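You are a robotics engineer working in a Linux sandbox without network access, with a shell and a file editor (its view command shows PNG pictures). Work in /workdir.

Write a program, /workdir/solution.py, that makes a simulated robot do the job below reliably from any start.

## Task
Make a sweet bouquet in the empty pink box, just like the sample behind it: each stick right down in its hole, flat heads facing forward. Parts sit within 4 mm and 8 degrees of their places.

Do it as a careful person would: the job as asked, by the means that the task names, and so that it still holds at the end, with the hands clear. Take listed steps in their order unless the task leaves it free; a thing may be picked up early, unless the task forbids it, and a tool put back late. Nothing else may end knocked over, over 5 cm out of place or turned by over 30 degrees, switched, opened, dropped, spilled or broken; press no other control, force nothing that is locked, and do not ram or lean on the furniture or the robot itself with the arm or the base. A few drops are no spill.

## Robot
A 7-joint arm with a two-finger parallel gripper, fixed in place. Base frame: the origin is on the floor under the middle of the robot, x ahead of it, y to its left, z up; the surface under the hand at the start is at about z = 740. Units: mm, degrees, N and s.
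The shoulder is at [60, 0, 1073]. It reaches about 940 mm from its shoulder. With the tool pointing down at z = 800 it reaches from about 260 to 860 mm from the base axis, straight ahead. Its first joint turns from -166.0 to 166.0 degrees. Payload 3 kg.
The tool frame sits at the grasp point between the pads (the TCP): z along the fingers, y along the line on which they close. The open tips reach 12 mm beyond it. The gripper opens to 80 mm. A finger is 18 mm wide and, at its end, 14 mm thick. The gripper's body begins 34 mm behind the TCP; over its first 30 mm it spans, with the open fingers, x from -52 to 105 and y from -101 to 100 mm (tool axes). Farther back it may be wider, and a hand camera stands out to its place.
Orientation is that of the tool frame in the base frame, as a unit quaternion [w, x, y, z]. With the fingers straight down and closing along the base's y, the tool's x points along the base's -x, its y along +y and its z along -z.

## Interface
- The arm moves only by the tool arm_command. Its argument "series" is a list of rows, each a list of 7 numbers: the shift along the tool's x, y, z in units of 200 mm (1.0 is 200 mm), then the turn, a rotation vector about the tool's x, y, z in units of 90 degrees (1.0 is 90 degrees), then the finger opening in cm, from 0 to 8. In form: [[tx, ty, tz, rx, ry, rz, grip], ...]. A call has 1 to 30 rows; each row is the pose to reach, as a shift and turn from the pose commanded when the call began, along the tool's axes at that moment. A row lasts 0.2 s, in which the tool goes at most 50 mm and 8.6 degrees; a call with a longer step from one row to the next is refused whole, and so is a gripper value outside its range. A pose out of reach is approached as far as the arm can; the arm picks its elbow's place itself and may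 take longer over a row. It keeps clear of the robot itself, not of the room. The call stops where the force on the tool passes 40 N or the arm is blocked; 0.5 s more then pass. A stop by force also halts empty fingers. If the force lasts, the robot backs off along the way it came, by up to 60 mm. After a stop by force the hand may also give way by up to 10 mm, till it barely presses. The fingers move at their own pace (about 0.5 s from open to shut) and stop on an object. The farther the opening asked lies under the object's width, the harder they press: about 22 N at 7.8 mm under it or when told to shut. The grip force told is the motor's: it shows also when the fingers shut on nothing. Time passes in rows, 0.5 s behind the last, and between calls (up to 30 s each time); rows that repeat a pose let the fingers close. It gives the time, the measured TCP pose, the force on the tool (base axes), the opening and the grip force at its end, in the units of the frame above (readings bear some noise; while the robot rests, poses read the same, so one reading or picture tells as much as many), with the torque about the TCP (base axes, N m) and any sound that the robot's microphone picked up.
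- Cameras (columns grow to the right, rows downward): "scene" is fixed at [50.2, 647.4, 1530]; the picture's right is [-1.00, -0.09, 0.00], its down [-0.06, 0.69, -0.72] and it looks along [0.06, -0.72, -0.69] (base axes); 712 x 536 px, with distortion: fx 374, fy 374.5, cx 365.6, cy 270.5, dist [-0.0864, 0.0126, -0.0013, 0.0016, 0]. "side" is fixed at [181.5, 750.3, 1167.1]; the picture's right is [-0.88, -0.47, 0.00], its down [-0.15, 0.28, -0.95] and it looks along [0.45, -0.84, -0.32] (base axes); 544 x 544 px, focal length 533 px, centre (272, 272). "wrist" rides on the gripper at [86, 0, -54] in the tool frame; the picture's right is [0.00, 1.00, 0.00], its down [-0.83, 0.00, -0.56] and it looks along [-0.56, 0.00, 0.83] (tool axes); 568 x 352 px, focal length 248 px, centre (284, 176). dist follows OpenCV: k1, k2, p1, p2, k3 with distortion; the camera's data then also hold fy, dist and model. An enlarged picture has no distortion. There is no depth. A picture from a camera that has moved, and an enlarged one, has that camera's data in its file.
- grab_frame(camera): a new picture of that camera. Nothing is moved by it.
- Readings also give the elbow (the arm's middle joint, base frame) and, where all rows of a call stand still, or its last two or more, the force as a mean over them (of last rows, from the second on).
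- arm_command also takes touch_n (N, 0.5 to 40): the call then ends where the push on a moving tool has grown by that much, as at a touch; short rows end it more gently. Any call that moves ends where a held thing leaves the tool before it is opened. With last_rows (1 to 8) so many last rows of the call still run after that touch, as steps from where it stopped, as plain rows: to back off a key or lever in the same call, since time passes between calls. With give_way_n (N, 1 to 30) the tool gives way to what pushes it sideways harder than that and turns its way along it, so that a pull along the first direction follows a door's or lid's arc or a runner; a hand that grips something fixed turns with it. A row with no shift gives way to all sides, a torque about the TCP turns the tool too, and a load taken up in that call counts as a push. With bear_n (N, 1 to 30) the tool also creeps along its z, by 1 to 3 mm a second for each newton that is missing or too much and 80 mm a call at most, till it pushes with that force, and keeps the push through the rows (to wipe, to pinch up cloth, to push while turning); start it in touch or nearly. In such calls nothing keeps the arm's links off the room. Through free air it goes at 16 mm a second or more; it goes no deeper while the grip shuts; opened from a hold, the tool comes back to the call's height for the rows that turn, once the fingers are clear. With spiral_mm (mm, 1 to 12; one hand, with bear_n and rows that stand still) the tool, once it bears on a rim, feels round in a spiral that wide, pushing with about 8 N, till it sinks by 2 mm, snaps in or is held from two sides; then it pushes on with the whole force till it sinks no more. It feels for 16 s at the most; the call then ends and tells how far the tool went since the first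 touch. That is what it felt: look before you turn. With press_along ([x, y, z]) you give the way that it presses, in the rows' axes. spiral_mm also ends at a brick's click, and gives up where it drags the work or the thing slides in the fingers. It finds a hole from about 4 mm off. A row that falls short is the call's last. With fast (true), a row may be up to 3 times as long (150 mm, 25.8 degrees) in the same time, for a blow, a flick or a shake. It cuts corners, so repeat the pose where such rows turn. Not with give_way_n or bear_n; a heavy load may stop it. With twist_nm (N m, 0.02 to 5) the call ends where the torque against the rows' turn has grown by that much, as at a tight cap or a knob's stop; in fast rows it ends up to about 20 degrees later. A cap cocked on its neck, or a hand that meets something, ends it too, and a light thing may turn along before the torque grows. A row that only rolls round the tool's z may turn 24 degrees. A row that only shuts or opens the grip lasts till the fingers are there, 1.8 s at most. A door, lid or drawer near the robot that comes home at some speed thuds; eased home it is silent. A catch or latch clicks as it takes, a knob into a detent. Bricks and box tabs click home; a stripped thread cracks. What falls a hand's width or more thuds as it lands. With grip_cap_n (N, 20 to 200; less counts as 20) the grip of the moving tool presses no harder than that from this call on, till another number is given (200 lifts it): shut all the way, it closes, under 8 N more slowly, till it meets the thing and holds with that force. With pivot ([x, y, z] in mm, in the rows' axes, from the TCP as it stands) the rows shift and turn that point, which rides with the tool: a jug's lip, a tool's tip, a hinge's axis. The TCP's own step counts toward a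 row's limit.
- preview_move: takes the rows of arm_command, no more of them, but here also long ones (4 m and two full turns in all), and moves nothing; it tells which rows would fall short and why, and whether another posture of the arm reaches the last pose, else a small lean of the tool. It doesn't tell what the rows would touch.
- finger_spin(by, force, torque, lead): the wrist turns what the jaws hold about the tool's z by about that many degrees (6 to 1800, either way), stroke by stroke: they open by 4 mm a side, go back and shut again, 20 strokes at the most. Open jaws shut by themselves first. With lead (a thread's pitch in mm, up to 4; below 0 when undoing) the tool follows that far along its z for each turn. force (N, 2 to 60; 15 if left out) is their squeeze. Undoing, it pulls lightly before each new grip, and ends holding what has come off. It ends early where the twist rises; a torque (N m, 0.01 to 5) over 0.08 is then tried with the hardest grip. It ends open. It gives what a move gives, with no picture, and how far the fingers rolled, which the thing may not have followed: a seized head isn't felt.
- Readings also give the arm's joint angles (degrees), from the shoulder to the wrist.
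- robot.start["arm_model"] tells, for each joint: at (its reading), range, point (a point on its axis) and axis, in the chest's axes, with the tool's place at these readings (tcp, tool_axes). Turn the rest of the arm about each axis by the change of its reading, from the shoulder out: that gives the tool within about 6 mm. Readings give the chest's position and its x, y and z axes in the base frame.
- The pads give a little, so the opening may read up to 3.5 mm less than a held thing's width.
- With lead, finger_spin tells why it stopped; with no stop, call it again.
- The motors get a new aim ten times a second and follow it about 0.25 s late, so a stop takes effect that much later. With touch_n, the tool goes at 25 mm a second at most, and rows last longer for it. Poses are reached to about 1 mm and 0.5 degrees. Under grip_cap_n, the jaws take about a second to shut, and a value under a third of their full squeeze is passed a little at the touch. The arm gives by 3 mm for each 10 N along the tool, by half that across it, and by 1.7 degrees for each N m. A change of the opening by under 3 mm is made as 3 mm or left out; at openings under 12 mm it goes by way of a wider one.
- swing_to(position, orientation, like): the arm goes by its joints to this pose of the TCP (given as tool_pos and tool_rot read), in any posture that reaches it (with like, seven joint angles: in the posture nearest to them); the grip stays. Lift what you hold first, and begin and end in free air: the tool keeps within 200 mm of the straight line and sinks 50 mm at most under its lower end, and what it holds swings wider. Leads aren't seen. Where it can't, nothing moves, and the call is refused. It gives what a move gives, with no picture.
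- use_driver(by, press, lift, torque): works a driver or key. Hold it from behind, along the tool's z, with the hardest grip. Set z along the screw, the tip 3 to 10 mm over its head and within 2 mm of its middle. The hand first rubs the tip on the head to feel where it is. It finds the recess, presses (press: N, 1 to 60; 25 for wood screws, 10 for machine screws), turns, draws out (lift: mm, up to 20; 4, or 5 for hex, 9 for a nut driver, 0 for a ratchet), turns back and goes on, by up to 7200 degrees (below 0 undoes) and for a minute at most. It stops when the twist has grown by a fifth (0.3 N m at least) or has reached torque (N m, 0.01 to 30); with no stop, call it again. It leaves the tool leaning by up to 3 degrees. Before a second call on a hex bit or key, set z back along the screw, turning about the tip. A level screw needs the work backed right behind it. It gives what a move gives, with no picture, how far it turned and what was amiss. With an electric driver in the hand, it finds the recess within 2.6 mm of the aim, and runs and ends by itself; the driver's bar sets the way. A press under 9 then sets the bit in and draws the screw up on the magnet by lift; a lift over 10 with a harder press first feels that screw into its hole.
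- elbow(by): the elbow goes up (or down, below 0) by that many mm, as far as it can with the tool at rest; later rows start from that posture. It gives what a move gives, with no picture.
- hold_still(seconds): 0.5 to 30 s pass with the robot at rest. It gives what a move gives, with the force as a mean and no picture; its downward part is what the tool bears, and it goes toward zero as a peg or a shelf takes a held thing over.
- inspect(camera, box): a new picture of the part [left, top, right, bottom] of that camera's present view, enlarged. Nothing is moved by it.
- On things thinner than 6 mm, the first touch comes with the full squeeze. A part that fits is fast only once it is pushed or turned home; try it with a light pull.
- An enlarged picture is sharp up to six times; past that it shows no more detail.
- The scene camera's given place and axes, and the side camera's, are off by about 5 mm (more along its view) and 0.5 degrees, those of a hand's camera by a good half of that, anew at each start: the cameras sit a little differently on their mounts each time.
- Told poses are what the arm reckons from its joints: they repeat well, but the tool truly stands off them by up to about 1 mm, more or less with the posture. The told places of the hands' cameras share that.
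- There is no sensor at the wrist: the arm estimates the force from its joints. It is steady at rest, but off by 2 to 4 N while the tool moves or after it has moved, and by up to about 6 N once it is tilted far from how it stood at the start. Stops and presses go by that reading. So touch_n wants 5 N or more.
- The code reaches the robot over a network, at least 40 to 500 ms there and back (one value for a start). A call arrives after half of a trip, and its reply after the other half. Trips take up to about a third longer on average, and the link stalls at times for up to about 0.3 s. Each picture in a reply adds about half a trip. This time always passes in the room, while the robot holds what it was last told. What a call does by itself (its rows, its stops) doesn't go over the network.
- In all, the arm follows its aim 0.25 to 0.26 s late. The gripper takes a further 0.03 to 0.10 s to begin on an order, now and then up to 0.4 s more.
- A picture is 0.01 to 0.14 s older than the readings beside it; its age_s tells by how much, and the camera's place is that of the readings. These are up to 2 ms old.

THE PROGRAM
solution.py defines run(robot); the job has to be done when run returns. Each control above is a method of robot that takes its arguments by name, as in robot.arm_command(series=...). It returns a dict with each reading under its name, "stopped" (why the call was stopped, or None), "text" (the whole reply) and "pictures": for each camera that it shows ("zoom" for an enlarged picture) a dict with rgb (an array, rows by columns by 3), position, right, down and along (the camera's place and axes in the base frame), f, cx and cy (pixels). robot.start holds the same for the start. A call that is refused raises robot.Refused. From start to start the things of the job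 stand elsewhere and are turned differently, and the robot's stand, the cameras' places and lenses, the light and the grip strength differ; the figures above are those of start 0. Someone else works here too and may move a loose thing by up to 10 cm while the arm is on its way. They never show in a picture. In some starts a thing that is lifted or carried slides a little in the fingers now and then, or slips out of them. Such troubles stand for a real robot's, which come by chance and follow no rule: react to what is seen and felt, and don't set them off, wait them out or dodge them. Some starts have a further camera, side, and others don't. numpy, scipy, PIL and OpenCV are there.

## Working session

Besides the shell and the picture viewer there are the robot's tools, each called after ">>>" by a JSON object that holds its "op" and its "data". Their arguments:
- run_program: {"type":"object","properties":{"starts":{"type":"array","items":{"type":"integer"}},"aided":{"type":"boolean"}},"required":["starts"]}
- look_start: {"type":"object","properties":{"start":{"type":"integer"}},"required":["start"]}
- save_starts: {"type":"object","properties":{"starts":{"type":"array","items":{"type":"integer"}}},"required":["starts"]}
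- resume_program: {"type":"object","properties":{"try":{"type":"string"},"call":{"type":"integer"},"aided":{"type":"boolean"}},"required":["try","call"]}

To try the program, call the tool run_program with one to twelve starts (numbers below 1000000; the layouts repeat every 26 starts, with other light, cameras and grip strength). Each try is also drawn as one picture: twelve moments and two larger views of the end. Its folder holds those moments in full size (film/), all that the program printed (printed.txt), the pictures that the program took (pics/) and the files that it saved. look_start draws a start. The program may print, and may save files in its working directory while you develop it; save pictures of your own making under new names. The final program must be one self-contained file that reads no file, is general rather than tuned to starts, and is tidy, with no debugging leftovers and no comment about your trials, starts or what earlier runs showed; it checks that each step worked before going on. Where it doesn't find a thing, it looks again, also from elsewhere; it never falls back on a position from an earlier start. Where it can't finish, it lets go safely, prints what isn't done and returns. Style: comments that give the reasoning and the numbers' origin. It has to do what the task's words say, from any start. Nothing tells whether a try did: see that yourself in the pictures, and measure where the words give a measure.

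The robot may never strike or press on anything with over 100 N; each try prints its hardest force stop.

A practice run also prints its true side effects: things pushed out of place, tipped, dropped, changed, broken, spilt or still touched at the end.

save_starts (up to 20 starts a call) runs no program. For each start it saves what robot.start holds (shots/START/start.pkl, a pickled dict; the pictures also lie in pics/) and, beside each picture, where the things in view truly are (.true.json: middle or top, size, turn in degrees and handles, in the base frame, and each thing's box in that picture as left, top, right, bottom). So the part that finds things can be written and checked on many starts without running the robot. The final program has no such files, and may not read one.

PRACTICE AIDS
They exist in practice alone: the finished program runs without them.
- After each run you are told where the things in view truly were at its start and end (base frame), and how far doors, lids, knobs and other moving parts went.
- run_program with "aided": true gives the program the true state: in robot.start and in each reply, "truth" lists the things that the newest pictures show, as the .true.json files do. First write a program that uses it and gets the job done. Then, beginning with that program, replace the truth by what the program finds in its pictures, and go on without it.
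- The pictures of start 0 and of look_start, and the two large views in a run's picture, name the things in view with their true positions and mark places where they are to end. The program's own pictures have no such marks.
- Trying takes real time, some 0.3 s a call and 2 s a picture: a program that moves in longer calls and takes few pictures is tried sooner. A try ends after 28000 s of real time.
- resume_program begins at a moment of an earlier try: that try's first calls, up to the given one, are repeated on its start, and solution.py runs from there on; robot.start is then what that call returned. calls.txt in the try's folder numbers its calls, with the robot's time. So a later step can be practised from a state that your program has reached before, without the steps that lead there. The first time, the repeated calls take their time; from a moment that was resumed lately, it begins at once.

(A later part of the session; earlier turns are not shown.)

```bash
cd /workdir && cat src/i_plan.py | head -520
```

```text
# ---------------------------------------------------------------- planning the moves

GAP = 4.0           # between each pad and the head while the open hand comes or goes
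HOVER = 60.0        # the hand stops and looks this far back from a sweet
DRAW = HOLE_DEPTH + 22      # out of a hole, to where the tip is seen clear of the hole
DETOUR = 6.0        # what a second pick costs, against 9 for the least room allowed


class Grips:
    """Ways to hold a sweet: tool poses in its frame, the widths held and what each costs."""

    def __init__(self, holds, widths, costs):
        self.holds, self.widths, self.costs = np.array(holds), np.array(widths), np.array(costs)

    def __len__(self):
        return len(self.costs)

    def __getitem__(self, index):
        return Grips(self.holds[index], self.widths[index], self.costs[index])

    def __add__(self, other):
        return Grips(*(np.concatenate([getattr(self, name), getattr(other, name)]) for name in ("holds", "widths", "costs")))

    def best(self, extra, count=None):
        """Those that stay possible with extra costs, the cheapest first."""
        costs = self.costs + extra
        return Grips(self.holds, self.widths, costs)[np.argsort(costs)[:np.isfinite(costs).sum()][:count]]


def flush(back, normal, beyond):
    """How far along a normal the TCP is when the finger's lowest corner (12 mm ahead of it and
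    9 aside) reaches so far beyond: the way to take a thing off a level top with a leaning hand."""
    along = back @ normal
    return np.sign(along) * (12 * abs(along) + 9 * np.sqrt(max(1 - along ** 2, 0)) - beyond) * normal


def edge_choices(kind, tilts, rises, abouts, slides):
    """Grips on the rim of a flat head. Those with a rise stay that much short of the far face."""
    x, y, z = 2 * kind.half
    for tilt, rise in itertools.product(tilts, rises):
        back = turn(tilt * EX) @ EZ
        if rise is None or abs(tilt) >= 30:
            place = 3 * back if rise is None else flush(back, EY, y / 2 - rise)
            cost = (1.5 if rise is None else 2 + rise / 3) + abs(tilt) / 30
            for about, slide in itertools.product(abouts if kind is SWIRL else (0,), slides):
                rot = turn(about * EY)          # a disc has many diameters
                slide *= 16 if kind is TOFFEE else 4
                yield (rot @ back, rot @ EX, rot @ (place + (slide + 7 * (kind is STAR)) * EZ), x,
                       cost + abs(about) / 25 + 2 * bool(slide))
            for side in (-1, 1) * (kind in (TOFFEE, BOW) and 45 <= abs(tilt)):  # lengthwise, beside the stick
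                rot = turn(90 * EY)
                yield rot @ back, EZ, rot @ place + 14.5 * side * EX, z, cost + 6


def plain_choices(kind):
    """Yields the way back from the head, the line of closing, the TCP, the width and the cost.
    A grip on the flat faces from above is best, as it squares the head in the pads."""
    if kind is BALL:
        for about, tilt, roll in itertools.product(range(0, 360, 30), range(0, 121, 15), range(0, 180, 30)):
            rot = turn(about * EZ) @ turn(tilt * EY) @ turn(roll * EZ)
            if tilt or not about:
                yield rot[:, 2], rot[:, 1], 5 * rot[:, 2], 2 * kind.half[0], tilt / 30
        return
    for tilt, depth in itertools.product(range(-90, 91, 15), (3, 9)):
        back = turn(tilt * EY) @ EZ
        if depth < kind.half[2] / 2:
            yield back, EY, depth * back, 2 * kind.half[1], abs(tilt) / 30
    yield from edge_choices(kind, range(-135, 136, 15), (None, 1.5), (0, -25, 25, -50, 50), (0,))


def tight_choices(kind):
    """More grips for a sweet that lies in a tight place, with its y upright: in finer steps,
    off the middle of the pads, and on the stick."""
    if kind is BALL:
        for about, tilt, slant in lattice(np.arange(0, 180, 7.5), range(-60, 61, 15), (-20, -10, 0, 10, 20)):
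            rot = turn(-90 * EX) @ turn(about * EZ) @ turn(slant * EX) @ turn(tilt * EY)
            for aside, depth in itertools.product((0, -4.5, 4.5), (6, 9)):
                yield (rot[:, 2], rot[:, 1], rot @ (aside, 0, depth), 2 * kind.half[0],
                       depth - 5 + abs(aside) / 2 + angle_between(rot[:, 2], EZ) / 30)
    else:
        tilts = [side * tilt for side in (-1, 1) for tilt in range(40, 141, 10)]
        yield from edge_choices(kind, tilts, (1.5, 3.5), range(-50, 51, 10), (-1, 0, 1))
        for tilt, depth, slide in lattice(tilts, (0.1, 0.4), (-0.8, -0.55, -0.3, 0.3)):       # one that stands on its rim
            back = turn(tilt * EY) @ EZ
            yield back, EY, kind.half * (depth * back + slide * EZ), 2 * kind.half[1], 1 + abs(tilt) / 30 + 3 * abs(slide)
    for below, about, tilt in lattice(np.arange(14, kind.reach - kind.neck - 5, 12), range(0, 360, 15), range(45, 181, 15)):
        rot, back = turn(about * EZ), turn(tilt * EX) @ EZ
        if kind is BALL or about % 45 == 0:
            yield (rot @ back, rot @ EX, rot @ flush(back, EY, 4.3) - (kind.neck + below) * EZ, 2 * STICK_RADIUS,
                   5 + below / 30 + tilt / 60 + abs(tilt - 90) / 20)


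@functools.cache
def grips_of(kind, choices=plain_choices):
    """Each choice with the camera on either side, unless the hand itself would meet the sweet."""
    backs, closings, places, widths, costs = (np.array(column * 2) for column in zip(*choices(kind)))
    closings[len(closings) // 2:] *= -1
    grips = Grips(frame_of(-backs, closings, places), widths, costs)
    room = np.min([hand_to_balls(backed(grips.holds, by), grips.widths + 2 * GAP, kind.body) for by in (0, 15, 30)], 0)
    return grips[room > 1]


def usual_grips(kind, count):
    """The cheapest plain grips; of a ball's all that come from one side, as its seats turn every way."""
    grips = grips_of(kind)
    return grips[(np.abs(grips.holds[:, 1, 2]) < 0.01) & (grips.holds[:, 0, 2] < 0.01)] if kind is BALL else grips.best(0, count)


def on_faces(kind, holds):
    """Whether grips close on the two flat faces of a head."""
    return (np.abs(holds[..., 1, 1]) > 0.9) & (holds[..., 2, 3] > -kind.neck)


def on_end(sweet):
    """Whether a loose sweet's stick slopes by over 20 degrees."""
    return abs(sweet.pose[2, 2]) > 0.35


def unseen(kind, holds):
    """Whether grips put the stick out of the camera's view (47 and 34 degrees to each side)."""
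    seen = carry(inverse(holds @ MOUNT), [0.6 * kind.tip])[:, 0]
    return (np.abs(seen[:, :2]) > seen[:, 2:] * (1.07, 0.67)).any(1)


def tightness(room):
    """The cost of little room: none from 8 mm on. Under what is needed it is a last resort,
    since a finger may then land on something and has to try again."""
    return np.where(room < 0, np.inf, np.maximum(8 - room, 0) ** 2 / 4 + 12 * np.maximum(NEED - room, 0))


def leaning(tools):
    """The cost of a tool far from upright; level is the most that the table allows."""
    lean = angle_between(tools[:, :3, 2], -EZ)
    return np.where(lean > 92, np.inf, np.maximum(lean - 45, 0) / 15)


def strain(obstacles, tools):
    """What the arm's postures for these poses cost, and the postures. Corrections by eye take
    a few degrees, and a wrist that is bent backward is hard to get to."""
    room, q = obstacles.arm_room(tools)
    room = np.minimum(room, 2 * obstacles.model.slack(q) - 6)
    return tightness(room - 2) / 3 + np.maximum(np.abs(q[:, 4]) - 115, 0) / 20, q


class Spot:
    """A place for a sweet, with the way out of it."""

    def __init__(self, place, holder=None, hole=None, cost=0.0):
        self.pose, self.holder, self.hole, self.cost = place, holder, hole, cost
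        self.out = DRAW * (place[:3, 2] if holder else EZ)


class Move:
    """One sweet's trip: how it is held and lifted, and where it goes."""

    def __init__(self, sweet, hold, width, out, spot, cost):
        self.sweet, self.hold, self.width, self.out, self.spot, self.cost = sweet, hold, width, out, spot, cost


def rate_grips(obstacles, grips, places, outs):
    """What it costs to use grips at places: the open hand comes in along its fingers, and
    the shut hand goes the way out (or the same in reverse). Infinite where it cannot."""
    tools = places @ grips.holds
    costs, tight = leaning(tools), np.zeros(len(grips))
    stages = [(backed(tools, by), 2 * GAP) for by in (0, HOVER / 3, HOVER * 2 / 3, HOVER)]
    stages += [(shifted(tools, share * outs), 0) for share in (0.5, 1)]
    for poses, gap in stages:
        alive = np.isfinite(costs + tight)
        if alive.any():
            room = obstacles.hand_room(poses[alive], grips.widths[alive] + gap)
            tight[alive] = np.maximum(tight[alive], tightness(room)) + 0.1 * tightness(room)
    first = np.zeros((len(grips), 7))
    for stage in (0, 3, 5):
        alive = np.isfinite(costs + tight)
        if alive.any():
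            cost, q = strain(obstacles, stages[stage][0][alive])
            first[alive] = q if stage == 0 else first[alive]
            swing = np.abs(q - first[alive]).max(1)     # large near a singular posture
            costs[alive] += cost + np.where(swing < 40, np.maximum(swing - 20, 0) / 4, np.inf)
    return costs + tight


def way_out(sweet, obstacles):
    """How a sweet is lifted: out of its hole, or as nearly straight up as takes it away from
    all that it touches. None if something lies on it."""
    if sweet.holder:
        ways = (sweet.holder.pose @ sweet.holder.holes[sweet.hole])[None, :3, 2]
    else:
        ways = [EZ] + [turn(about * EZ) @ turn(slant * EY) @ EZ for slant in (25, 50) for about in range(0, 360, 45)]
    body = sweet.body()[sweet.kind.body[:, 2] > HOLE_DEPTH + 4 - sweet.kind.reach] if sweet.holder else sweet.body()
    for way in ways:
        room = obstacles.to_all(body[:, :3] + span(0, DRAW, 3)[:, None, None] * way) - body[:, 3]
        if (room > np.minimum(room[0], 1) - 2).all():       # a brush of 2 mm is within what is known
            return DRAW * way
    return None


def costs_at(spots, grips, obstacles):
    """For each spot, the least that any of the grips costs there."""
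    if not spots or not len(grips):
        return np.full(len(spots), np.inf)
    spot, grip = lattice(range(len(spots)), range(len(grips))).T
    places, outs = np.array([one.pose for one in spots]), np.array([one.out for one in spots])
    return (grips.costs[grip] + rate_grips(obstacles, grips[grip], places[spot], outs[spot])).reshape(len(spots), -1).min(1)


def priced(spots, costs):
    for spot, cost in zip(spots, costs):
        spot.cost = cost
    return [spot for spot in spots if np.isfinite(spot.cost)]


def cheapest_moves(sweet, picks, out, spots, obstacles):
    """Pairs of grip and spot are tried in the order of the least that they could cost, till
    no cheaper one is to be had. Several grips are kept, as the arm may have no way to the best."""
    if not spots or not len(picks):
        return []
    grip, spot = lattice(range(len(picks)), range(len(spots))).T
    places, outs, extras = (np.array([getattr(one, name) for one in spots])[spot] for name in ("pose", "out", "cost"))
    blind = unseen(sweet.kind, picks.holds) * np.where(on_faces(sweet.kind, picks.holds), DETOUR, 2 * DETOUR)
    # a long stick that is not held squarely may miss its hole, which does less harm in a stand
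    shaky = 2 * DETOUR * (sweet.kind.reach > SWIRL.reach) * ~on_faces(sweet.kind, picks.holds)
    names = np.array([one.holder.name if one.holder else "table" for one in spots])[spot]
    known = picks.costs[grip] + extras + blind[grip] * (names != "table") + shaky[grip] * (names == "box")
    least = known + leaning(places @ picks.holds[grip])
    least, costs = least.reshape(len(picks), -1), np.full((len(picks), len(spots)), np.inf)
    each = max(3, 12 // len(picks))
    for count in range(80):
        kept = np.sort(costs, 1)[:, :each]
        least[least + 1.5 > kept[:, -1:]] = np.inf
        batch, found = np.argsort(least, None)[:min(np.isfinite(least).sum(), 150)], np.isfinite(kept[:, 0]).sum()
        if not len(batch) or found and count >= 20 or found > 3 and kept.min() < least.min() + 1.5:
            break
        costs.flat[batch] = known[batch] + rate_grips(obstacles, picks[grip[batch]], places[batch], outs[batch])
        least.flat[batch] = np.inf
    moves = [Move(sweet, picks.holds[i], picks.widths[i], out, spots[j], costs[i, j])
             for i in range(len(picks)) for j in np.argsort(costs[i])[:each] if np.isfinite(costs[i, j])]
    return sorted(moves, key=lambda move: move.cost)[:12]


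class Lane:
    """The room that the arm and a sweet need: the hand's poses, and the sweet's shifts."""

    def __init__(self, model, sweet, tools, opening, shifts):
        self.tools, self.openings = np.array(tools), np.full(len(tools), opening)
        self.swept = cKDTree((sweet.body()[:, :3] + shifts[:, None]).reshape(-1, 3))
        self.links = link_balls(model, model.posture(self.tools)[0])

    def blocked_by(self, kind, place):
        body = np.c_[carry(place, kind.body[:, :3]), kind.body[:, 3]]
        return (hand_to_balls(self.tools, self.openings, body).min() < 5 or self.swept.query(body[:, :3])[0].min() < 4
                or (cKDTree(body[:, :3]).query(self.links)[0] - LINK_RADII).min() < 10)


def grip_lanes(model, sweet, grips, out):
    """Yields the cost and the lane of each grip."""
    for tool, width, cost in zip(sweet.pose @ grips.holds, grips.widths, grips.costs):
        tools = [backed(tool, by) for by in (0, 30, HOVER)] + [shifted(tool, out)]
        yield cost, Lane(model, sweet, tools, width + 2 * GAP, span(0.15, 1, 0.08)[:, None] * out)


class Drag:
    """A lying sweet that no grip can reach is pressed by the shut fingertips and drawn along."""

    def __init__(self, sweet, tool, place, cost):
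        self.sweet, self.tool, self.place, self.cost = sweet, tool, place, cost
        self.by = (place - sweet.pose)[:3, 3]

    def lane(self, model):
        shifts = span(0, 1, 0.1)[:, None] * self.by
        tools = [shifted(self.tool, shift + height * EZ) for shift in shifts for height in (0, HOVER)]
        return Lane(model, self.sweet, tools, 0, np.r_[shifts, 8 * EZ[None]] + 3 * EZ)


def presses(sweet, off_middle):
    """Tool poses with the lowest part of the shut fingertips (18 by 28 mm) on a head: on its
    middle, or as far from that as the head stays flat on the table."""
    rots = np.array([turn(about * EZ) @ turn(lean * EY) @ turn(roll * EZ) @ DOWN for lean in (0, 10, 20, 30, 40)
                     for about in range(0, 360 if lean else 1, 30) for roll in range(0, 360, 30 if lean else 10)])
    lowest = np.c_[np.clip(-10 * rots[:, 2, :2], -1, 1) * (9, 14), np.full(len(rots), 12)]
    shifts = {SWIRL: ring(13, 13, 8), TOFFEE: [-16 * EZ, 9 * EZ]}.get(sweet.kind if off_middle else None, [0 * EZ])
    overhang = np.where(rots[:, 2, 2:] < -0.99, 1.5, 1)       # level fingertips bear with any part
    tools = pose(rots, (*sweet.pose[:2, 3], carry(sweet.pose, sweet.kind.head)[:, 2].max()) - (rots @ lowest[..., None])[..., 0])
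    return np.concatenate([shifted(tools, overhang * (sweet.pose[:3, :3] @ shift) * (1, 1, 0)) for shift in shifts])


def rate_presses(obstacles, tools):
    """What it costs to come straight down to these poses with the fingers shut, or to leave them.
    Their hold on a head is sure up to a lean of 30 degrees."""
    lean = angle_between(tools[:, :3, 2], -EZ)
    costs = lean / 15 + 2 * DETOUR * (lean > 35)
    for height in (0, HOVER / 2, HOVER):
        alive = np.isfinite(costs)
        if alive.any():
            costs[alive] += tightness(obstacles.hand_room(shifted(tools[alive], height * EZ), 0)) / (1 + height / 20)
    for height in (0, HOVER):
        alive = np.isfinite(costs)
        if alive.any():
            costs[alive] += strain(obstacles, shifted(tools[alive], height * EZ))[0]
    return costs


def drawn_along(sweet, way, obstacles):
    """Yields the poses, every 10 mm, of a sweet drawn along by its head, for as long as it brushes
    no harder against anything than at first. A trailing stick that meets a block swings aside."""
    def rooms(place, measure):
        return measure(carry(place, body[:, :3]) + 2 * EZ) - body[:, 3]

    body, place = sweet.kind.body, sweet.pose
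    least = np.minimum(rooms(place, obstacles.to_all), 1) - 1
    for _ in range(24):
        place = shifted(place, 10 * way)
        under = place[:3, 3] - (sweet.kind.half[1] + 12) * EZ
        for _ in range(5):
            if (rooms(place, obstacles.to_solids) < least).any() and way @ place[:3, 2] > 0:
                place = pose(turn(3 * np.sign(np.cross(place[:3, 2], way)[2]) * EZ) @ place[:3, :3], place[:3, 3])
        if ((rooms(place, obstacles.to_all) < least - 1).any() or obstacles.to_solids(under[None])[0] > -6
                or obstacles.table.inside(under) < 50):
            return
        yield place


def straight_drags(sweet, obstacles):
    """The drags that the sweet and the hand can make, every 20 degrees and 30 mm."""
    tools = presses(sweet, False)
    costs = rate_presses(obstacles, tools)
    if costs.min() > 2 * DETOUR:
        more = presses(sweet, True)
        tools, costs = np.r_[tools, more], np.r_[costs, rate_presses(obstacles, more) + DETOUR / 2]
    order = np.argsort(costs)[:min(np.isfinite(costs).sum(), 150)]
    tools, costs, drags = tools[order], costs[order], []
    for about in range(0, 360, 20) if len(tools) else ():
        alive, worst = np.arange(len(tools)), costs.copy()
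        for count, place in enumerate(drawn_along(sweet, turn(about * EZ) @ EX, obstacles), 1):
            by = (place - sweet.pose)[:3, 3]
            worst[alive] = np.maximum(worst[alive], tightness(obstacles.hand_room(shifted(tools[alive], by), 0)))
            alive = alive[np.isfinite(worst[alive])]
            if not len(alive):
                break
            if count % 3 == 0 or count == 2:
                best = alive[np.argsort(worst[alive])[:12]]
                totals = np.maximum(worst[best], rate_presses(obstacles, shifted(tools[best], by)))
                if np.isfinite(totals).any():
                    drags.append(Drag(sweet, tools[best[totals.argmin()]], place, totals.min() + count / 6))
    return drags


class Planner:
    """Chooses the next move. The box is filled row by row from its lowest sweets to its
    tallest, so that the hand always passes over what is in it already."""

    def __init__(self, arm, scene):
        self.arm, self.scene = arm, scene
        self.failed = []            # tool poses at which a grip has failed
        self.detours = Counter()    # by sort, loose and standing ones apart: moves that did not end in the box
        self.rightings = Counter()  # by hole: how often its sweet was set right
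        self.emptied = Counter()    # by hole: how often its sweet had to make way
        self.cleared = []           # where a sweet was for which a lane was cleared, and that lane

    def spent(self, sweet):
        return self.detours[str(sweet), bool(sweet.holder)]

    def note(self, move):
        """Counts a move as it begins. Detours get dearer with their number, so none goes on for ever."""
        sweet = move.sweet
        self.detours[str(sweet), bool(sweet.holder)] += isinstance(move, Drag) or move.spot.holder is not self.scene.box
        self.emptied[sweet.hole] += sweet.holder is self.scene.box

    def shunned(self, tools):
        """The cost of coming near where the hand has failed before."""
        marks = carry(tools, 40 * np.eye(3))
        return sum(4 * (np.abs(marks - carry(tool, 40 * np.eye(3))).max((1, 2)) < 20) for tool in self.failed)

    def picks(self, sweet, obstacles):
        """The grips by which a sweet can be taken from where it is, and its way out."""
        if self.arm.load:
            return Grips([inverse(self.arm.load.grip)], [self.arm.load.width], [0.0]), None
        found, out = grips_of(sweet.kind)[:0], way_out(sweet, obstacles)
        for choices in (plain_choices, tight_choices):
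            if out is not None and (choices is plain_choices or not sweet.holder and found.costs.min(initial=99) > DETOUR):
                grips = grips_of(sweet.kind, choices)
                grips = grips.best(rate_grips(obstacles, grips, sweet.pose, out) + self.shunned(sweet.pose @ grips.holds), 120)
                found = (found + grips).best(0, 120)
        return found, out

    def seats(self, sweet, holder, holes, obstacles):
        """In the box a flat head faces forward, with either face; elsewhere it may turn freely."""
        kind = sweet.kind
        spins = range(0, 360, 180 if holder is self.scene.box and kind is not BALL else 30)
        above = kind.body[kind.body[:, 2] > HOLE_DEPTH + 5 - kind.reach]
        holes = [hole for hole in holes if (hole in self.scene.free_holes(holder) or (holder, hole) == (sweet.holder, sweet.hole))
                 and obstacles.to_balls(carry(holder.pose @ holder.holes[hole], np.outer(span(0, 30, 3), EZ))).min() > MOUTH_RADIUS]
        spots = [Spot(holder.seat(hole, kind) @ pose(turn(spin * EZ)), holder, hole) for hole in holes for spin in spins]
        return [spot for spot in spots if (obstacles.to_all(
            carry(spot.pose, above[:, :3]) + np.array([0, 0.5, 1])[:, None, None] * spot.out) - above[:, 3]).min() > 0]

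    def goals(self, sweet, holes, obstacles):
        return self.seats(sweet, self.scene.box, [hole for hole in holes if str(self.scene.wanted(hole)) == str(sweet)], obstacles)

    def stand_spots(self, sweet, goals, obstacles):
        """Holes of the stands in which a sweet can be taken anew, by a grip that suits a goal.
        One that is only put aside has no goal yet, and any plain grip will do; but it should stay
        the hand's half width away from the loose sweets that are still to be taken, and out of
        the lanes that were cleared for others."""
        spots = [spot for block in self.scene.stands for spot in self.seats(sweet, block, self.scene.free_holes(block), obstacles)]
        grips = usual_grips(sweet.kind, 60)
        grips = grips.best(np.min([rate_grips(obstacles, grips, goal.pose, goal.out) for goal in goals] or [0], 0),
                           30 if sweet.kind is BALL else 8)
        costs = costs_at(spots, grips, obstacles)
        if not goals:
            loose = [other for other in self.scene.kit() if not other.holder and other is not sweet]
            lanes = [lane for place, lane in self.cleared
                     if any(difference(place, other.pose)[0] < 10 for other in self.scene.kit() if other is not sweet)]
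            crowds = [sum(np.linalg.norm((spot.pose - other.pose)[:2, 3]) < 130 for other in loose)
                      + 4 * any(lane.blocked_by(sweet.kind, spot.pose) for lane in lanes) for spot in spots]
            costs = np.minimum(costs, DETOUR) + DETOUR / 2 * np.array(crowds)
        return priced(spots, costs + DETOUR * (1 + self.spent(sweet) / 2))

    def open_table(self, kind, rots, obstacles):
        """Poses of a sweet, turned in these ways, on open parts of the table near the box. A ball
        rolls round its stick's tip, so it is best left twice its length from the edge, and 500 mm
        out, where the hand can lean to every side."""
        table = self.scene.table
        heads = lattice(np.arange(-800, 801, 60), np.arange(-800, 801, 60), [table.z + 1])
        heads = heads[(np.abs(np.linalg.norm(heads[:, :2], axis=1) - 570) < 190) & (table.inside(heads) > 100)]
        heads = heads[obstacles.in_the_open(heads)]
        costs = (np.linalg.norm(heads - self.scene.box.pose[:3, 3], axis=1) - 2 * np.minimum(table.inside(heads), 180)
                 - 5 * np.minimum(np.linalg.norm(heads[:, :2], axis=1), 500))
        heads = heads[np.argsort(costs)[:12:2]]
        heights = (kind.body[:, 3] - rots[:, 2] @ kind.body[:, :3].T).max(1)
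        places = [pose(rot, head + height * EZ) for head in heads for rot, height in zip(rots, heights)]
        return [place for place in places if table.inside(carry(place, kind.tip)) > 30
                and obstacles.sweet_room(kind, shifted(place, 20 * EZ)[None])[0] > 15]

    def table_spots(self, sweet, obstacles):
        """Places where a sweet can lie in the open and be taken from beyond its head, by a
        hand that leans 45 degrees, and so leans no more than that when it has righted it."""
        rots = [frame_of(turn(yaw * EZ) @ EX, face * EZ, (0, 0, 0))[:3, :3] for yaw in range(0, 360, 30) for face in (-1, 1)]
        spots = [Spot(place) for place in self.open_table(sweet.kind, np.array(rots), obstacles)]
        grips = grips_of(sweet.kind)
        grips = grips[(np.abs(grips.holds[:, 0, 1]) > 0.99) & (np.abs(np.abs(grips.holds[:, 1, 2]) - 0.707) < 0.01)
                      & (grips.holds[:, 2, 2] < 0)]
        return priced(spots, costs_at(spots, grips, obstacles) + DETOUR * (2 + self.spent(sweet)))

    def last_spots(self, sweet, hold, obstacles):
        """Places on the table for a sweet that the hand cannot lay flat: with the pads side by
        side, so that it can turn between them, and with its head as low and its stick as level as
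        can be. A lean of over 15 degrees toward the camera would bring that down on the table first."""
        rots = np.array([turn(yaw * EZ) @ turn(lean * EY) @ DOWN for yaw in range(0, 360, 30) for lean in (-15, 10, 30, 50)])
        extra = DETOUR * (self.spent(sweet) + (0 if on_end(sweet) else 5))
        return [Spot(place, cost=(place[2, 3] - self.scene.table.z) / 5 + DETOUR * abs(place[2, 2]) + extra)
                for place in self.open_table(sweet.kind, rots @ hold[:3, :3].T, obstacles)]

    def passable(self, move):
        """Whether the arm has a way to the sweet, and with it to its spot."""
        arm, sweet = self.arm, move.sweet
        start = arm.aim if arm.load else shifted(sweet.pose @ move.hold, move.out)
        goal = shifted(move.spot.pose @ move.hold, move.spot.out)
        load = Load(sweet, inverse(move.hold), move.width)
        if find_way(arm, self.scene.obstacles([sweet]), start, goal, move.width, load) is None:
            return False
        hover = backed(sweet.pose @ move.hold, HOVER)
        return arm.load or find_way(arm, self.scene.obstacles(), arm.aim, hover, move.width + 2 * GAP) is not None

    def first_passable(self, moves):
        return next((move for move in sorted(moves, key=lambda move: move.cost)[:24] if self.passable(move)), None)

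    def route(self, sweets, holes, lane=None, aside=False, only_easy=False):
        """A move that takes one of the sweets toward one of the box's holes: straight there if
        that is easy, else by way of a stand or of the open table, for a better grip. With
        `aside` it is enough that the sweet leaves its place. It is not put down in `lane`."""
        def moves_to(spots, sweet, picks, out, obstacles):
            spots = [spot for spot in spots if not (lane and lane.blocked_by(sweet.kind, spot.pose))]
            if self.arm.load:
                spots = [spot for spot in spots if not (spot.holder and self.arm.load.unsure)
                         and not np.any(self.shunned(spot.pose @ picks.holds))]
            return cheapest_moves(sweet, picks, out, spots, obstacles)

        cases, moves = [], []
        for sweet in sweets:
            obstacles = self.scene.obstacles([sweet])
            goals = self.goals(sweet, holes, obstacles)
            picks, out = self.picks(sweet, obstacles) if goals or aside else ([], None)
            if len(picks):
                cases.append((goals, (sweet, picks, out, obstacles)))
                direct = moves_to(*cases[-1][:1], *cases[-1][1])
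                moves += direct
                easy = self.first_passable(move for move in direct if move.cost < 1.5 * DETOUR)
                if easy:
                    return easy
        if only_easy:
            return None
        for goals, case in cases:
            in_vain = case[0].holder and not aside and self.spent(case[0]) > 8
            if not in_vain and (min((move.cost for move in moves), default=np.inf) > 2.5 * DETOUR or case is cases[0][1]):
                moves += moves_to(self.stand_spots(case[0], goals, case[3]), *case)
        awkward = [case for _, case in cases if self.arm.load or not case[0].holder and self.spent(case[0]) <= 8
                   and (lane or not ((case[1].costs < DETOUR) & (case[1].holds[:, 2, 2] < -0.7)).any())]
        for case in awkward:
            limit = 99 if case[3].in_the_open(case[0].pose[:3, 3]) and not self.arm.load else 3
            if min((move.cost for move in moves), default=np.inf) > limit * DETOUR:
                moves += moves_to(self.table_spots(case[0], case[3]), *case)
        return self.first_passable(moves) or self.first_passable(
            move for sweet, picks, out, obstacles in awkward for i, hold in enumerate(picks.holds[:6])
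            for move in moves_to(self.last_spots(sweet, hold, obstacles), sweet, picks[[i]], out, obstacles))

    def drags(self, sweet, obstacles):
        """Drags after which a sweet is much easier to take, the best first."""
        if sweet.holder or sweet.kind is BALL or self.spent(sweet) > 8 or way_out(sweet, obstacles) is None:
            return []
        now = self.picks(sweet, obstacles)[0].costs.min(initial=np.inf)
        drags = straight_drags(sweet, obstacles) if now > 2 * DETOUR else []
        grips = grips_of(sweet.kind)
        grips = grips[np.isfinite(leaning(sweet.pose @ grips.holds)) & (np.abs((sweet.pose @ grips.holds)[:, 2, 1]) < 0.3)]
        ends = costs_at([Spot(drag.place) for drag in drags], grips, obstacles)
        for drag, end in zip(drags, ends):
            drag.cost += DETOUR + 2 * end + np.sum(self.shunned(drag.tool[None]))
        return sorted((drag for drag, end in zip(drags, ends) if end < now - DETOUR), key=lambda drag: drag.cost)
```

```bash
cd /workdir && sed -n 520,660p src/i_plan.py
```

```text
        return sorted((drag for drag, end in zip(drags, ends) if end < now - DETOUR), key=lambda drag: drag.cost)

    def drag(self, sweets):
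        drags = [drag for sweet in sweets for drag in self.drags(sweet, self.scene.obstacles([sweet]))[:3]]
        return next((drag for drag in sorted(drags, key=lambda drag: drag.cost) if find_way(
            self.arm, self.scene.obstacles(), self.arm.aim, shifted(drag.tool, HOVER * EZ), 0)), None)

    def lanes(self, sweet, holes, movable):
        """The picks, drags and ways into the box that would be much easier without the movable
        sweets, each with its cost."""
        model, bare, full = self.arm.model, self.scene.obstacles([sweet, *movable]), self.scene.obstacles([sweet])
        if self.scene.placed(sweet):
            yield from grip_lanes(model, sweet, self.pinches(sweet, bare)[1], 2 * EZ)
            return
        (picks, out), taking = self.picks(sweet, bare), self.picks(sweet, full)[0].costs.min(initial=np.inf)
        yield from grip_lanes(model, sweet, picks[picks.costs < taking - DETOUR][:20], out)
        yield from ((drag.cost, drag.lane(model)) for drag in self.drags(sweet, bare)[:8])
        grips = usual_grips(sweet.kind, 150)
        now = costs_at(self.goals(sweet, holes, full), grips, full).min(initial=np.inf)
        for goal in self.goals(sweet, holes, bare)[:4] if now > 2 * DETOUR and np.isfinite(taking) else ():
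            puts = grips.best(rate_grips(bare, grips, goal.pose, goal.out), 6)
            yield from grip_lanes(model, Sweet(sweet.kind, sweet.colour, goal.pose), puts[puts.costs < now - DETOUR], goal.out)

    def unblock(self, sweets, holes, aside=False, patience=8):
        """A move that takes another sweet out of the lane that the fewest block. One that is
        in its place in the box counts double, as it has to go back, and makes way twice at most."""
        scene, options = self.scene, []
        for sweet in sweets:
            movable = [other for other in scene.sweets if other is not sweet and self.spent(other) <= patience
                       and (other in scene.kit() or scene.placed(other) and self.emptied[other.hole] < 2)]
            for cost, lane in self.lanes(sweet, [] if aside else holes, movable):
                blockers = [other for other in movable if lane.blocked_by(other.kind, other.pose)]
                options.append((cost + DETOUR * sum(1 + scene.placed(other) for other in blockers), sweet, lane, blockers))
        for _, sweet, lane, blockers in sorted((option for option in options if option[3]), key=lambda option: option[0])[:5]:
            move = self.route(blockers, holes, lane, aside=True) or self.drag(blockers)
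            if move:
                self.cleared.append((sweet.pose, lane))
                return move
        return None

    def advance(self, sweets, holes, aside=False):
        """A move that brings one of the sweets nearer to the box: itself, or what is in its way.
        A bow is hardly longer than thick and may tip over when dragged, so that comes last."""
        move = self.route(sweets, holes, aside=aside)
        if move is None or move.cost > 4.5 * DETOUR:
            move = (self.drag(sweet for sweet in sweets if sweet.kind is not BOW)
                    or self.unblock(sweets, holes, aside, 2 if move else 8) or move)
        return move or self.drag(sweet for sweet in sweets if sweet.kind is BOW)

    def pinches(self, sweet, obstacles):
        """The seat nearest to how a sweet stands in its hole, and the grips that set it right
        there: on its faces, if it has any."""
        seat, grips = self.scene.box.seat(sweet.hole, sweet.kind), grips_of(sweet.kind)
        if sweet.kind is BALL:
            seat = frame_of(seat[:3, 2], sweet.pose[:3, 1], seat[:3, 3])
        else:
            seat = frame_of(seat[:3, 2], seat[:3, 1] * np.sign(seat[:3, 1] @ sweet.pose[:3, 1]), seat[:3, 3])
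            grips = grips[on_faces(sweet.kind, grips.holds)]
        return seat, grips.best(np.maximum(*(rate_grips(obstacles, grips, place, 2 * EZ) for place in (sweet.pose, seat)))
                                + self.shunned(sweet.pose @ grips.holds), 6)

    def righting(self, sweet):
        """A pinch that sets a sweet right. If it is plainly wrong and hemmed in, its neighbours
        have to make way."""
        seat, grips = self.pinches(sweet, self.scene.obstacles([sweet]))
        for hold, width, cost in zip(grips.holds, grips.widths, grips.costs):
            if find_way(self.arm, self.scene.obstacles(), self.arm.aim, backed(sweet.pose @ hold, HOVER), width + 2 * GAP):
                return Move(sweet, hold, width, 2 * EZ, Spot(seat, self.scene.box, sweet.hole), cost)
        return self.unblock([sweet], []) if sweet.fault > 1.5 else None

    def later(self, holes):
        """The obstacles as they will be when these holes are filled and the kit is gone."""
        box = self.scene.box
        filled = [Sweet(one.kind, one.colour, box.seat(one.hole, one.kind)) for one in self.scene.pattern if one.hole in holes]
        return self.scene.obstacles(self.scene.kit(), filled)

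    def urgent(self, sweet, rows):
        """Whether a loose sweet had better be fetched before the next row goes into the box:
        because it stands on end and may topple, because it is hard to take and the arm will need the
        room over the box, which only the balls leave free, or because those before it would shut it in."""
        if on_end(sweet):
            return True
        if self.scene.wanted(rows[0][0]).kind.reach > BALL.reach:
            if self.picks(sweet, self.scene.obstacles([sweet]))[0].costs.min(initial=np.inf) > 2 * DETOUR:
                return True
        if self.scene.box.distance(sweet.pose[:3, 3]) > 160:
            return False
        last = max(i for i, row in enumerate(rows) if str(sweet) in [str(self.scene.wanted(hole)) for hole in row])
        now, then = (self.picks(sweet, self.later(holes))[0].costs.min(initial=np.inf) for holes in ([], sum(rows[:last + 1], [])))
        return then >= max(now + 3, DETOUR)

    def cost_as_last(self, hole, holes):
        """What it costs to fill a hole after the other ones."""
        kind, obstacles = self.scene.wanted(hole).kind, self.later(set(holes) - {hole})
        return costs_at([Spot(self.scene.box.seat(hole, kind), self.scene.box)], grips_of(kind).best(0, 150), obstacles)[0]

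    def layers(self, row):
        """Splits a row so that the holes which their neighbours would shut in come first."""
        costs = np.array([self.cost_as_last(hole, row) for hole in row])
        hard = [hole for hole, cost in zip(row, costs) if cost > max(DETOUR, costs.min() + 1)]
        return (self.layers(hard) if hard else []) + [[hole for hole in row if hole not in hard]]

    def rows(self):
        """The holes still to be filled, row by row. The front row may come last if the hand
        can still get at it then: in the stand its sweets are hemmed in by taller ones."""
        holes = self.scene.unfilled()
        rows = [[hole for hole in row if hole in holes] for row in self.scene.box.rows() if set(row) & set(holes)]
        if len(rows) > 1 and rows[0] == [0] and self.cost_as_last(0, holes) < 1.5 * DETOUR:
            rows.append(rows.pop(0))
        return self.layers(rows[0]) + rows[1:] if rows else []

    def next_move(self):
        """The move to make now, or None if there is nothing more that can be done."""
        def needed(holes):
            sorts = {str(self.scene.wanted(hole)) for hole in holes}
            return sorted((sweet for sweet in self.scene.kit() if str(sweet) in sorts), key=lambda sweet: bool(sweet.holder))

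        for sweet in self.scene.sweets:
            if sweet.fault > 1 and self.scene.placed(sweet) and self.rightings[sweet.hole] < 3 and not self.arm.load:
                move = self.righting(sweet)
                if move:
                    return move
        rows = self.rows()
        if not rows:
            return None
        now = rows[0] + [0] * (rows[-1] == [0])
        if self.arm.load:
            return self.route([self.arm.load.sweet], now, aside=True)
        urgent = [sweet for sweet in needed(sum(rows, [])) if not sweet.holder and self.urgent(sweet, rows)]
        move = urgent and self.advance(urgent, now, aside=True)
        move = move or rows[0] != now and self.route(needed([0]), [0], only_easy=True)
        for row in rows:
            move = move or self.advance(needed(row), row)
        return move or None
```

```bash
cd /workdir && cat src/j_work.py src/k_run.py
```

```text
# ---------------------------------------------------------------- making the moves

TOUCH = 6.0         # N; the reading wanders by up to 4 N while the arm moves
SEATED = (-8, 15)   # mm short of its seat that a stick in its hole may seem, if it has slid in the pads
# Where a stick's tip tries for its hole, the likeliest first: mostly along the way that it
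# swings about the pads' line of closing. The countersink takes a tip that is 2.7 mm off, so
# these leave no gap.
PECKS = sorted(((4.5 * (along + aside % 2 / 2), 3.9 * aside) for along in range(-4, 5) for aside in range(-2, 3)),
               key=lambda peck: np.hypot(peck[0], 2 * peck[1]))[:13]


def log(*words):  # DEV
    print(*[np.round(w, 1) if isinstance(w, (float, np.ndarray, np.floating)) else w for w in words])  # DEV


class Worker(Surveyor):
    """Takes and places the sweets, and checks each step by eye and by touch."""

    def __init__(self, robot):
        super().__init__(robot)
        self.planner = Planner(self.arm, self.scene)
        self.focus = None       # the place of the work in hand
        self.checked = set()    # holes of the box that were looked at, with no mishap since

    def confirm(self, view, holder=None):
        """Holds a new view against the scene, and fits the block at hand anew unless its
        top is seen at under 20 degrees."""
        scene = self.scene
        for sweet in scene.sweets:
            if view.frames(sweet.pose[:3, 3], -15) and view.scale(sweet.pose[:3, 3]) > 0.8:
                share, seen = colour_share(sweet, [view], [scene.blind(view, sweet)])
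                if seen > 0.8 and share < 0.1 and not sweet.doubted:
                    sweet.doubted = True
                    raise Surprise(f"a {sweet} is no longer where it was", sweet.pose[:3, 3])
        if holder and angle_between(view.eye - holder.pose[:3, 3], EZ) < 70:
            before = holder.pose  # DEV
            fits = scene.refit_holder(holder, [view], known=True)
            log("   holder", fits, (holder.pose - before)[:2, 3], difference(holder.pose, before)[1])  # DEV
            if fits is False:
                raise Surprise(f"the {holder.name} is no longer where it was", holder.pose[:3, 3])

    def sight(self, sweet, holder=None):
        """Takes a picture and fits a sweet anew to it, unless it is hidden."""
        view = self.picture()
        self.confirm(view, holder)
        before = sweet.pose
        quality = self.scene.refit(sweet, [view], [self.scene.blind(view, sweet)])
        log("   sight", quality and quality * 100, (sweet.pose - before)[:3, 3], turn_of(before[:3, :3].T @ sweet.pose[:3, :3]))  # DEV
        if quality is not None and quality < 0.2:
            sweet.pose = before
            raise Surprise(f"a {sweet} is not as it should be", before[:3, 3])

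    def check_load(self, near):
        """Finds how the held sweet lies in the hand, in view of bare wood near a pose, since
        a stick hardly shows against the white box. Some grips hide the stick altogether."""
        load, obstacles = self.arm.load, self.scene.obstacles()
        if not unseen(load.sweet.kind, inverse(load.grip)[None])[0] and any(
                self.travel(tool, obstacles) for tool in backdrops(obstacles, near, load)[:9:3]):
            grip = stick_in_hand(self.picture(), load)
            load.grip = load.grip if grip is None else grip
            log("   load", grip is not None, "turn", turn_of(load.grip[:3, :3] @ load.taken[:3, :3].T), "tip", carry(load.grip, load.sweet.kind.tip) - carry(load.taken, load.sweet.kind.tip),  # DEV
                "w", self.arm.width(), "at", (self.arm.aim - near)[:3, 3].round())  # DEV

    def approach(self, tool, opening):
        """Goes to a pose with the fingers no wider than need be, and opens them there."""
        arm = self.arm
        if opening < arm.opening:
            arm.grip(opening)
        if not self.travel(tool, self.scene.obstacles()):
            self.planner.failed.append(backed(tool, -HOVER))
            raise Surprise("the hand found no way to its work")
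        if opening > arm.opening:
            arm.grip(opening)

    def pinch(self, move):
        """Looks at a sweet from close by, comes in round it and shuts the fingers on it."""
        arm, sweet = self.arm, move.sweet
        self.approach(backed(sweet.pose @ move.hold, HOVER), move.width + 2 * GAP)
        self.sight(sweet, sweet.holder)
        tool = sweet.pose @ move.hold
        aim = tool if sweet.holder else shifted(tool, -0.7 * EZ)    # brushing the table is better than pinching too high
        arm.move(backed(aim, HOVER))
        arm.touch(aim, TOUCH + 2)
        there = difference(arm.measured(), tool)[0] < 3
        if there:
            arm.grip(0)
            off = (inverse(arm.measured()) @ tool)[:3, 3] * (1, 0, 1)       # the pads centre it between them
            arm.load = Load(sweet, shifted(inverse(move.hold), off), move.width)
        log("   shut", there, arm.width(), move.width, np.array(arm.reading["contact_force"]), (arm.measured() - tool)[:3, 3])  # DEV
        if not arm.holds():
            arm.load = None
            arm.grip(max(arm.width(), move.width) + 2 * GAP)
            arm.move(backed(arm.aim, HOVER), step=15)
            self.planner.failed.append(tool)
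            sweet.seen_close = False
            raise Surprise(f"the fingers did not get a {sweet} between them")
        self.scene.sweets.remove(sweet)

    def take(self, move):
        self.pinch(move)
        sweet = move.sweet
        self.planner.note(move)
        sweet.holder = sweet.hole = None
        if not self.arm.move(shifted(self.arm.aim, move.out), step=15):
            self.planner.failed.append(sweet.pose @ move.hold)
            raise Surprise(f"a {sweet} did not come up ({self.arm.reading['stopped']})")

    def lower(self, place, axis, force=TOUCH, past=2.5):
        """Lowers the held sweet by touch, to a little past its place; tells how far short it stays."""
        arm = self.arm
        arm.touch(shifted(place, -past * axis) @ inverse(arm.load.grip), force, step=1.5)
        if not arm.holds():
            raise Surprise(f"a {arm.load.sweet} slipped out of the fingers")
        short = (arm.measured() @ arm.load.grip - place)[:3, 3] @ axis
        log("   down", short, bool(arm.reading["stopped"]), np.array(arm.reading["contact_force"]))  # DEV
        return short

    def bring(self, spot):
        """Takes the held sweet to the way out of its spot."""
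        arm, load = self.arm, self.arm.load
        if not self.travel(shifted(spot.pose, spot.out) @ inverse(load.grip), self.scene.obstacles()):
            self.planner.failed.append(spot.pose @ inverse(load.grip))
            raise Surprise(f"the hand found no way with a {load.sweet}")
        if not arm.holds():
            raise Surprise(f"a {load.sweet} slipped out of the fingers", arm.aim[:3, 3])

    def peck(self, seat, axis):
        """Tries a stick in its hole, and tells how far short of its seat it stays. Only one that
        is well past the mouth gets a firmer push, as any other might fold over in the pads.
        If it stays out, or finds no bottom, it is lifted again."""
        self.arm.move(shifted(seat, (HOLE_DEPTH + 7) * axis) @ inverse(self.arm.load.grip), step=15)
        short = self.lower(seat, axis)
        if 3 < short < HOLE_DEPTH - 8:
            short = self.lower(seat, axis, force=2.5 * TOUCH)
        if short < -2:
            short = self.lower(seat, axis, past=2 - SEATED[0])
        if not SEATED[0] < short < SEATED[1]:
            self.arm.move(shifted(self.arm.aim, (HOLE_DEPTH + 7 - min(short, HOLE_DEPTH)) * axis), step=15)
        return short

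    def insert(self, spot):
        """Looks at the stick, then at the hole, and tries. A touch on the top tells how far the
        sweet has slid along its stick, so it looks and tries once more; then it pecks round about.
        If the top seems to sink meanwhile, the stick is folding over, and more pecks are no use."""
        arm, load, axis = self.arm, self.arm.load, unit(spot.out)
        in_holder, top = inverse(spot.holder.pose) @ spot.pose, 0
        for count, (along, aside) in enumerate([(0, 0), *PECKS]):
            if count < 2:
                self.check_load(shifted(spot.pose, spot.out) @ inverse(load.grip))
                self.bring(spot)
                self.confirm(self.picture(), spot.holder)
                spot.pose = spot.holder.pose @ in_holder
            mouth = frame_of(axis, arm.aim[:3, 1] + 0.01 * arm.aim[:3, 0])
            short = self.peck(shifted(spot.pose, carry(mouth, (along, aside, 0))), axis)
            if short <= SEATED[0]:
                break
            if short < SEATED[1]:
                load.sweet.fault = short / 3
                return
            self.checked.clear()
            if count == 0 and short > HOLE_DEPTH + 1.5:
                load.taken, load.grip = (grip @ pose(pos=(HOLE_DEPTH - short) * EZ) for grip in (load.taken, load.grip))
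            elif short < top - 3:
                break
            else:
                top = max(top, short)
        self.bring(spot)
        load.unsure = True
        raise Surprise(f"a {load.sweet} did not go into its hole")

    def release(self, place, holder=None, hole=None):
        arm, sweet = self.arm, self.arm.load.sweet
        opening, arm.load = arm.load.width + 2 * GAP, None
        arm.grip(opening)
        sweet.pose, sweet.holder, sweet.hole = place, holder, hole
        self.scene.sweets.append(sweet)
        arm.move(backed(arm.aim, HOVER), step=15)

    def lay(self, spot):
        """Lowers the held sweet till its head is on the table. A sloping stick touches first
        and turns in the pads; one that stays on end is left to topple."""
        arm, load = self.arm, self.arm.load
        self.bring(spot)
        fall = spot.pose[2, 3] - self.scene.table.z - load.sweet.kind.half[1] + 7
        if self.lower(shifted(spot.pose, -fall * EZ), EZ) > fall + 17 and not load.unsure:
            arm.move(shifted(arm.aim, spot.out), step=15)
            load.unsure = True
            raise Surprise(f"a {load.sweet} met something on its way down to the table")
        self.release(arm.measured() @ load.grip)
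        self.examine(load.sweet)

    def put(self, spot):
        load = self.arm.load
        sweet, self.focus = load.sweet, spot.pose[:3, 3]
        if not spot.holder:
            self.lay(spot)
            return
        self.insert(spot)
        self.release(spot.pose, spot.holder, spot.hole)
        if sweet.kind is not BALL and not on_faces(sweet.kind, inverse(load.taken)):
            sweet.fault = max(sweet.fault, 1.1)     # only a grip on its faces squares a head
        self.sight(sweet)

    def right(self, move):
        """Pinches a sweet in its hole, by the faces if it has any, turns it to face forward
        and presses it home."""
        sweet, spot = move.sweet, move.spot
        self.planner.rightings[spot.hole] += 1
        self.checked.discard(spot.hole)
        in_holder = inverse(spot.holder.pose) @ spot.pose
        self.pinch(move)
        seat = spot.holder.pose @ in_holder
        self.arm.move(shifted(seat, 2 * unit(spot.out)) @ inverse(self.arm.load.grip))
        sweet.fault = self.lower(seat, unit(spot.out), 2 * TOUCH) / 3
        self.release(seat, spot.holder, spot.hole)

    def drag(self, drag):
        """The force is held at a touch's while the hand goes along; at that the pads hold a
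        head better than the table does. Three times that force means that it has jammed."""
        arm, sweet = self.arm, drag.sweet
        self.planner.note(drag)
        self.approach(shifted(drag.tool, HOVER * EZ), 0)
        before = sweet.pose
        self.sight(sweet)
        tool = shifted(drag.tool, (sweet.pose - before)[:3, 3])
        arm.move(shifted(tool, HOVER * EZ))
        arm.touch(shifted(tool, -4 * EZ), TOUCH)
        landed = abs((arm.measured() - tool)[2, 3]) < 3
        log("   press", (arm.measured() - tool)[:3, 3])  # DEV
        if landed:
            down = (arm.aim[:3, :3].T @ -EZ).tolist()
            arm.follow(arm.path(arm.aim, shifted(arm.aim, drag.by), step=6), bear_n=TOUCH, press_along=down, touch_n=3 * TOUCH)
            arm.aim = arm.measured()
            log("   dragged", (arm.aim - tool)[:3, 3], arm.reading["stopped"], np.array(arm.reading["contact_force"]))  # DEV
            sweet.pose = pose(drag.place[:3, :3], sweet.pose[:3, 3] + (arm.aim - tool)[:3, 3] * (1, 1, 0))
        else:
            self.planner.failed.append(tool)
        arm.move(shifted(arm.aim, HOVER * EZ), step=15)
        self.examine(sweet)

    def examine(self, sweet):
        """Looks from two sides at a sweet that has just been let go of on the table."""
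        count, before = len(self.scene.sweets), sweet.pose  # DEV
        sweet.seen_close = False
        views = self.close_views(sweet)
        if not views:
            raise Surprise(f"the camera found no way to a {sweet}")
        self.scene.review(sweet, views)
        log("   lies", (self.scene.sweets[-1].pose - before)[:3, 3], difference(self.scene.sweets[-1].pose, before)[1], self.scene.sweets[-1].quality * 100)  # DEV
        if str(sweet) in self.scene.lacking():
            raise Surprise(f"a {sweet} does not lie where it was left")

    def check_box(self):
        """Looks at the bouquet from above and from both sides. What is more than 3 mm too high,
        5 degrees turned or 3.6 mm off at its middle is at fault, which leaves a margin to the 4 mm
        and 8 degrees. Each stick rests against a side of its hole, so only a lean to the front or
        back can add to that."""
        scene, box = self.scene, self.scene.box
        self.focus = box.pose[:3, 3]
        views = [view for aside in (-20, 0, 20)
                 for view in self.look(carry(box.pose, 60 * EZ), 300, box.pose[:3, :3] @ turn(aside * EY) @ (0, -0.15, 1), 330)]
        if views and scene.refit_holder(box, views, known=True) is False:
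            raise Surprise("the box is no longer where it was")
        for sweet in [sweet for sweet in scene.sweets if sweet.holder is box]:
            quality = scene.refit(sweet, *scene.clear_views(sweet, views))
            if quality is not None and quality < 0.2:
                raise Surprise(f"a {sweet} is not in its place in the box")
            off = inverse(box.seat(sweet.hole, sweet.kind)) @ sweet.pose
            turned = 0 if sweet.kind is BALL else wrap(heading(off[:3, 0]), 180)
            log("   check", sweet.hole, quality and quality * 100, off[:3, 3], turned)  # DEV
            lever = (sweet.kind.reach + sweet.kind.half[2] - HOLE_DEPTH) / 2
            lean = np.hypot(off[1, 3] / (sweet.kind.reach - HOLE_DEPTH / 2), np.radians(PLAY))
            sweet.fault = max(off[2, 3] / 3, abs(turned) / 5, lever * lean / 3.6)
        self.checked = {sweet.hole for sweet in scene.sweets if scene.placed(sweet)}

    def step(self, move):
        self.focus = move.sweet.pose[:3, 3]
        log(describe(move))  # DEV
        if isinstance(move, Drag):
            self.drag(move)
        elif move.sweet.holder and (move.sweet.holder, move.sweet.hole) == (move.spot.holder, move.spot.hole):
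            self.right(move)
        else:
            if not self.arm.load:
                self.take(move)
            self.put(move.spot)

    def unjam(self, stations, obstacles):
        """An arm at a joint's limit cannot follow a line. It goes by its joints instead, to the
        nearest station that takes it no closer to anything; failing that, it feels its way back."""
        arm, model = self.arm, self.arm.model
        goals = [pose(turn(about * EZ)) @ station for station in stations for about in (0, -20, 20)]
        for goal in sorted(goals, key=lambda goal: difference(goal, arm.aim)[0]):
            (posture,), (slack,) = model.posture(goal[None])
            q = arm.joints() + span(0, 1, 0.02)[:, None] * (posture - arm.joints())
            tools = model.forward(q)[0]
            tools = tools @ inverse(tools[0]) @ arm.aim
            room = np.minimum(obstacles.links_room(q), obstacles.hand_room(tools, arm.span()))
            if arm.load:
                room = np.minimum(room, obstacles.sweet_room(arm.load.sweet.kind, tools @ arm.load.grip))
            if slack > 10 and room.min() > min(room[0], 12) - 2:
                arm.swing(goal, posture)
                return
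        arm.touch(backed(arm.aim, HOVER), 2 * TOUCH)

    def rise(self):
        """Draws the hand straight up, or else up and inward, to where it is clear of everything."""
        arm, obstacles = self.arm, self.scene.obstacles()
        if arm.load and not arm.holds():
            arm.load = None
        for _ in range(3):
            stations = stations_above(arm.aim)
            free = arm.model.slack(arm.joints()[None])[0] > 1
            if free and any(self.travel(tool, obstacles) for tool in stations[stations[:, 2, 3] >= 1000]):
                return
            log("   unjam", arm.joints())  # DEV
            self.unjam(stations[1:], obstacles)

    def work(self):
        """Moves on as long as there is a move. After a surprise the scene is looked over anew,
        and the box is checked whenever a row of it is full, while the hand can still get at it."""
        scene, surprise, stuck = self.scene, Surprise("nothing has been seen yet"), False
        for _ in range(100):        # a plain run takes about 25 turns
            try:
                if surprise:
                    place, surprise = surprise.place if surprise.place is not None else self.focus, None
                    self.checked.clear()
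                    if scene.table:
                        self.rise()
                    self.survey(place)
                filled = {sweet.hole for sweet in scene.sweets if scene.placed(sweet)}
                if not self.arm.load and any(set(row) <= filled and not set(row) <= self.checked for row in scene.box.rows()):
                    self.check_box()
                move = self.planner.next_move()
                if move:
                    stuck = False
                    self.step(move)
                elif stuck or not scene.unfilled():
                    return
                else:
                    stuck = True
                    self.planner.failed.clear()
                    self.rise()
                    self.survey()
            except Surprise as new:
                log("SURPRISE", new)  # DEV
                surprise = new
            except (ValueError, IndexError, self.robot.Refused) as error:    # a fit that came to nothing, or a refused move
                log("SURPRISE Error", __import__("traceback").format_exc())  # DEV
                surprise = Surprise(str(error))

    def leave(self):
        """Lays down whatever is still in the hand, and takes the hand away."""
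        arm = self.arm
        if arm.holds():
            arm.load.unsure = True
            move = self.planner.route([arm.load.sweet], [], aside=True)
            if move:
                self.put(move.spot)
        if arm.holds():         # no good place was found: straight down, till it rests on something
            arm.touch(shifted(arm.aim, (self.scene.table.z - arm.aim[2, 3]) * EZ), TOUCH)
            self.release(arm.measured() @ arm.load.grip)
        self.rise()


def run(robot):
    worker = Worker(robot)
    try:
        worker.work()
    except (Unfinished, Surprise, robot.Refused) as reason:
        print(f"Stopped: {reason}.")
    scene = worker.scene
    for _ in range(3 if scene.table and scene.table.found else 0):
        try:
            worker.leave()
            break
        except (Surprise, robot.Refused) as reason:
            print(f"While leaving: {reason}.")
    for hole in scene.free_holes(scene.sample):
        print(f"Not done: the sample's hole {hole} could not be read.")
    for hole in scene.unfilled():
        print(f"Not done: the {scene.wanted(hole)} for hole {hole} is not in its place.")
    amiss = [sweet for sweet in scene.sweets if sweet.fault > 1.25 and scene.placed(sweet)]
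    for sweet in amiss:
        print(f"Not sure: the {sweet} in hole {sweet.hole} may stand too high or turned.")
    if scene.pattern and not scene.unfilled() and not amiss:
        print(f"The bouquet is made: {len(scene.pattern)} sweets stand as in the sample.")
```

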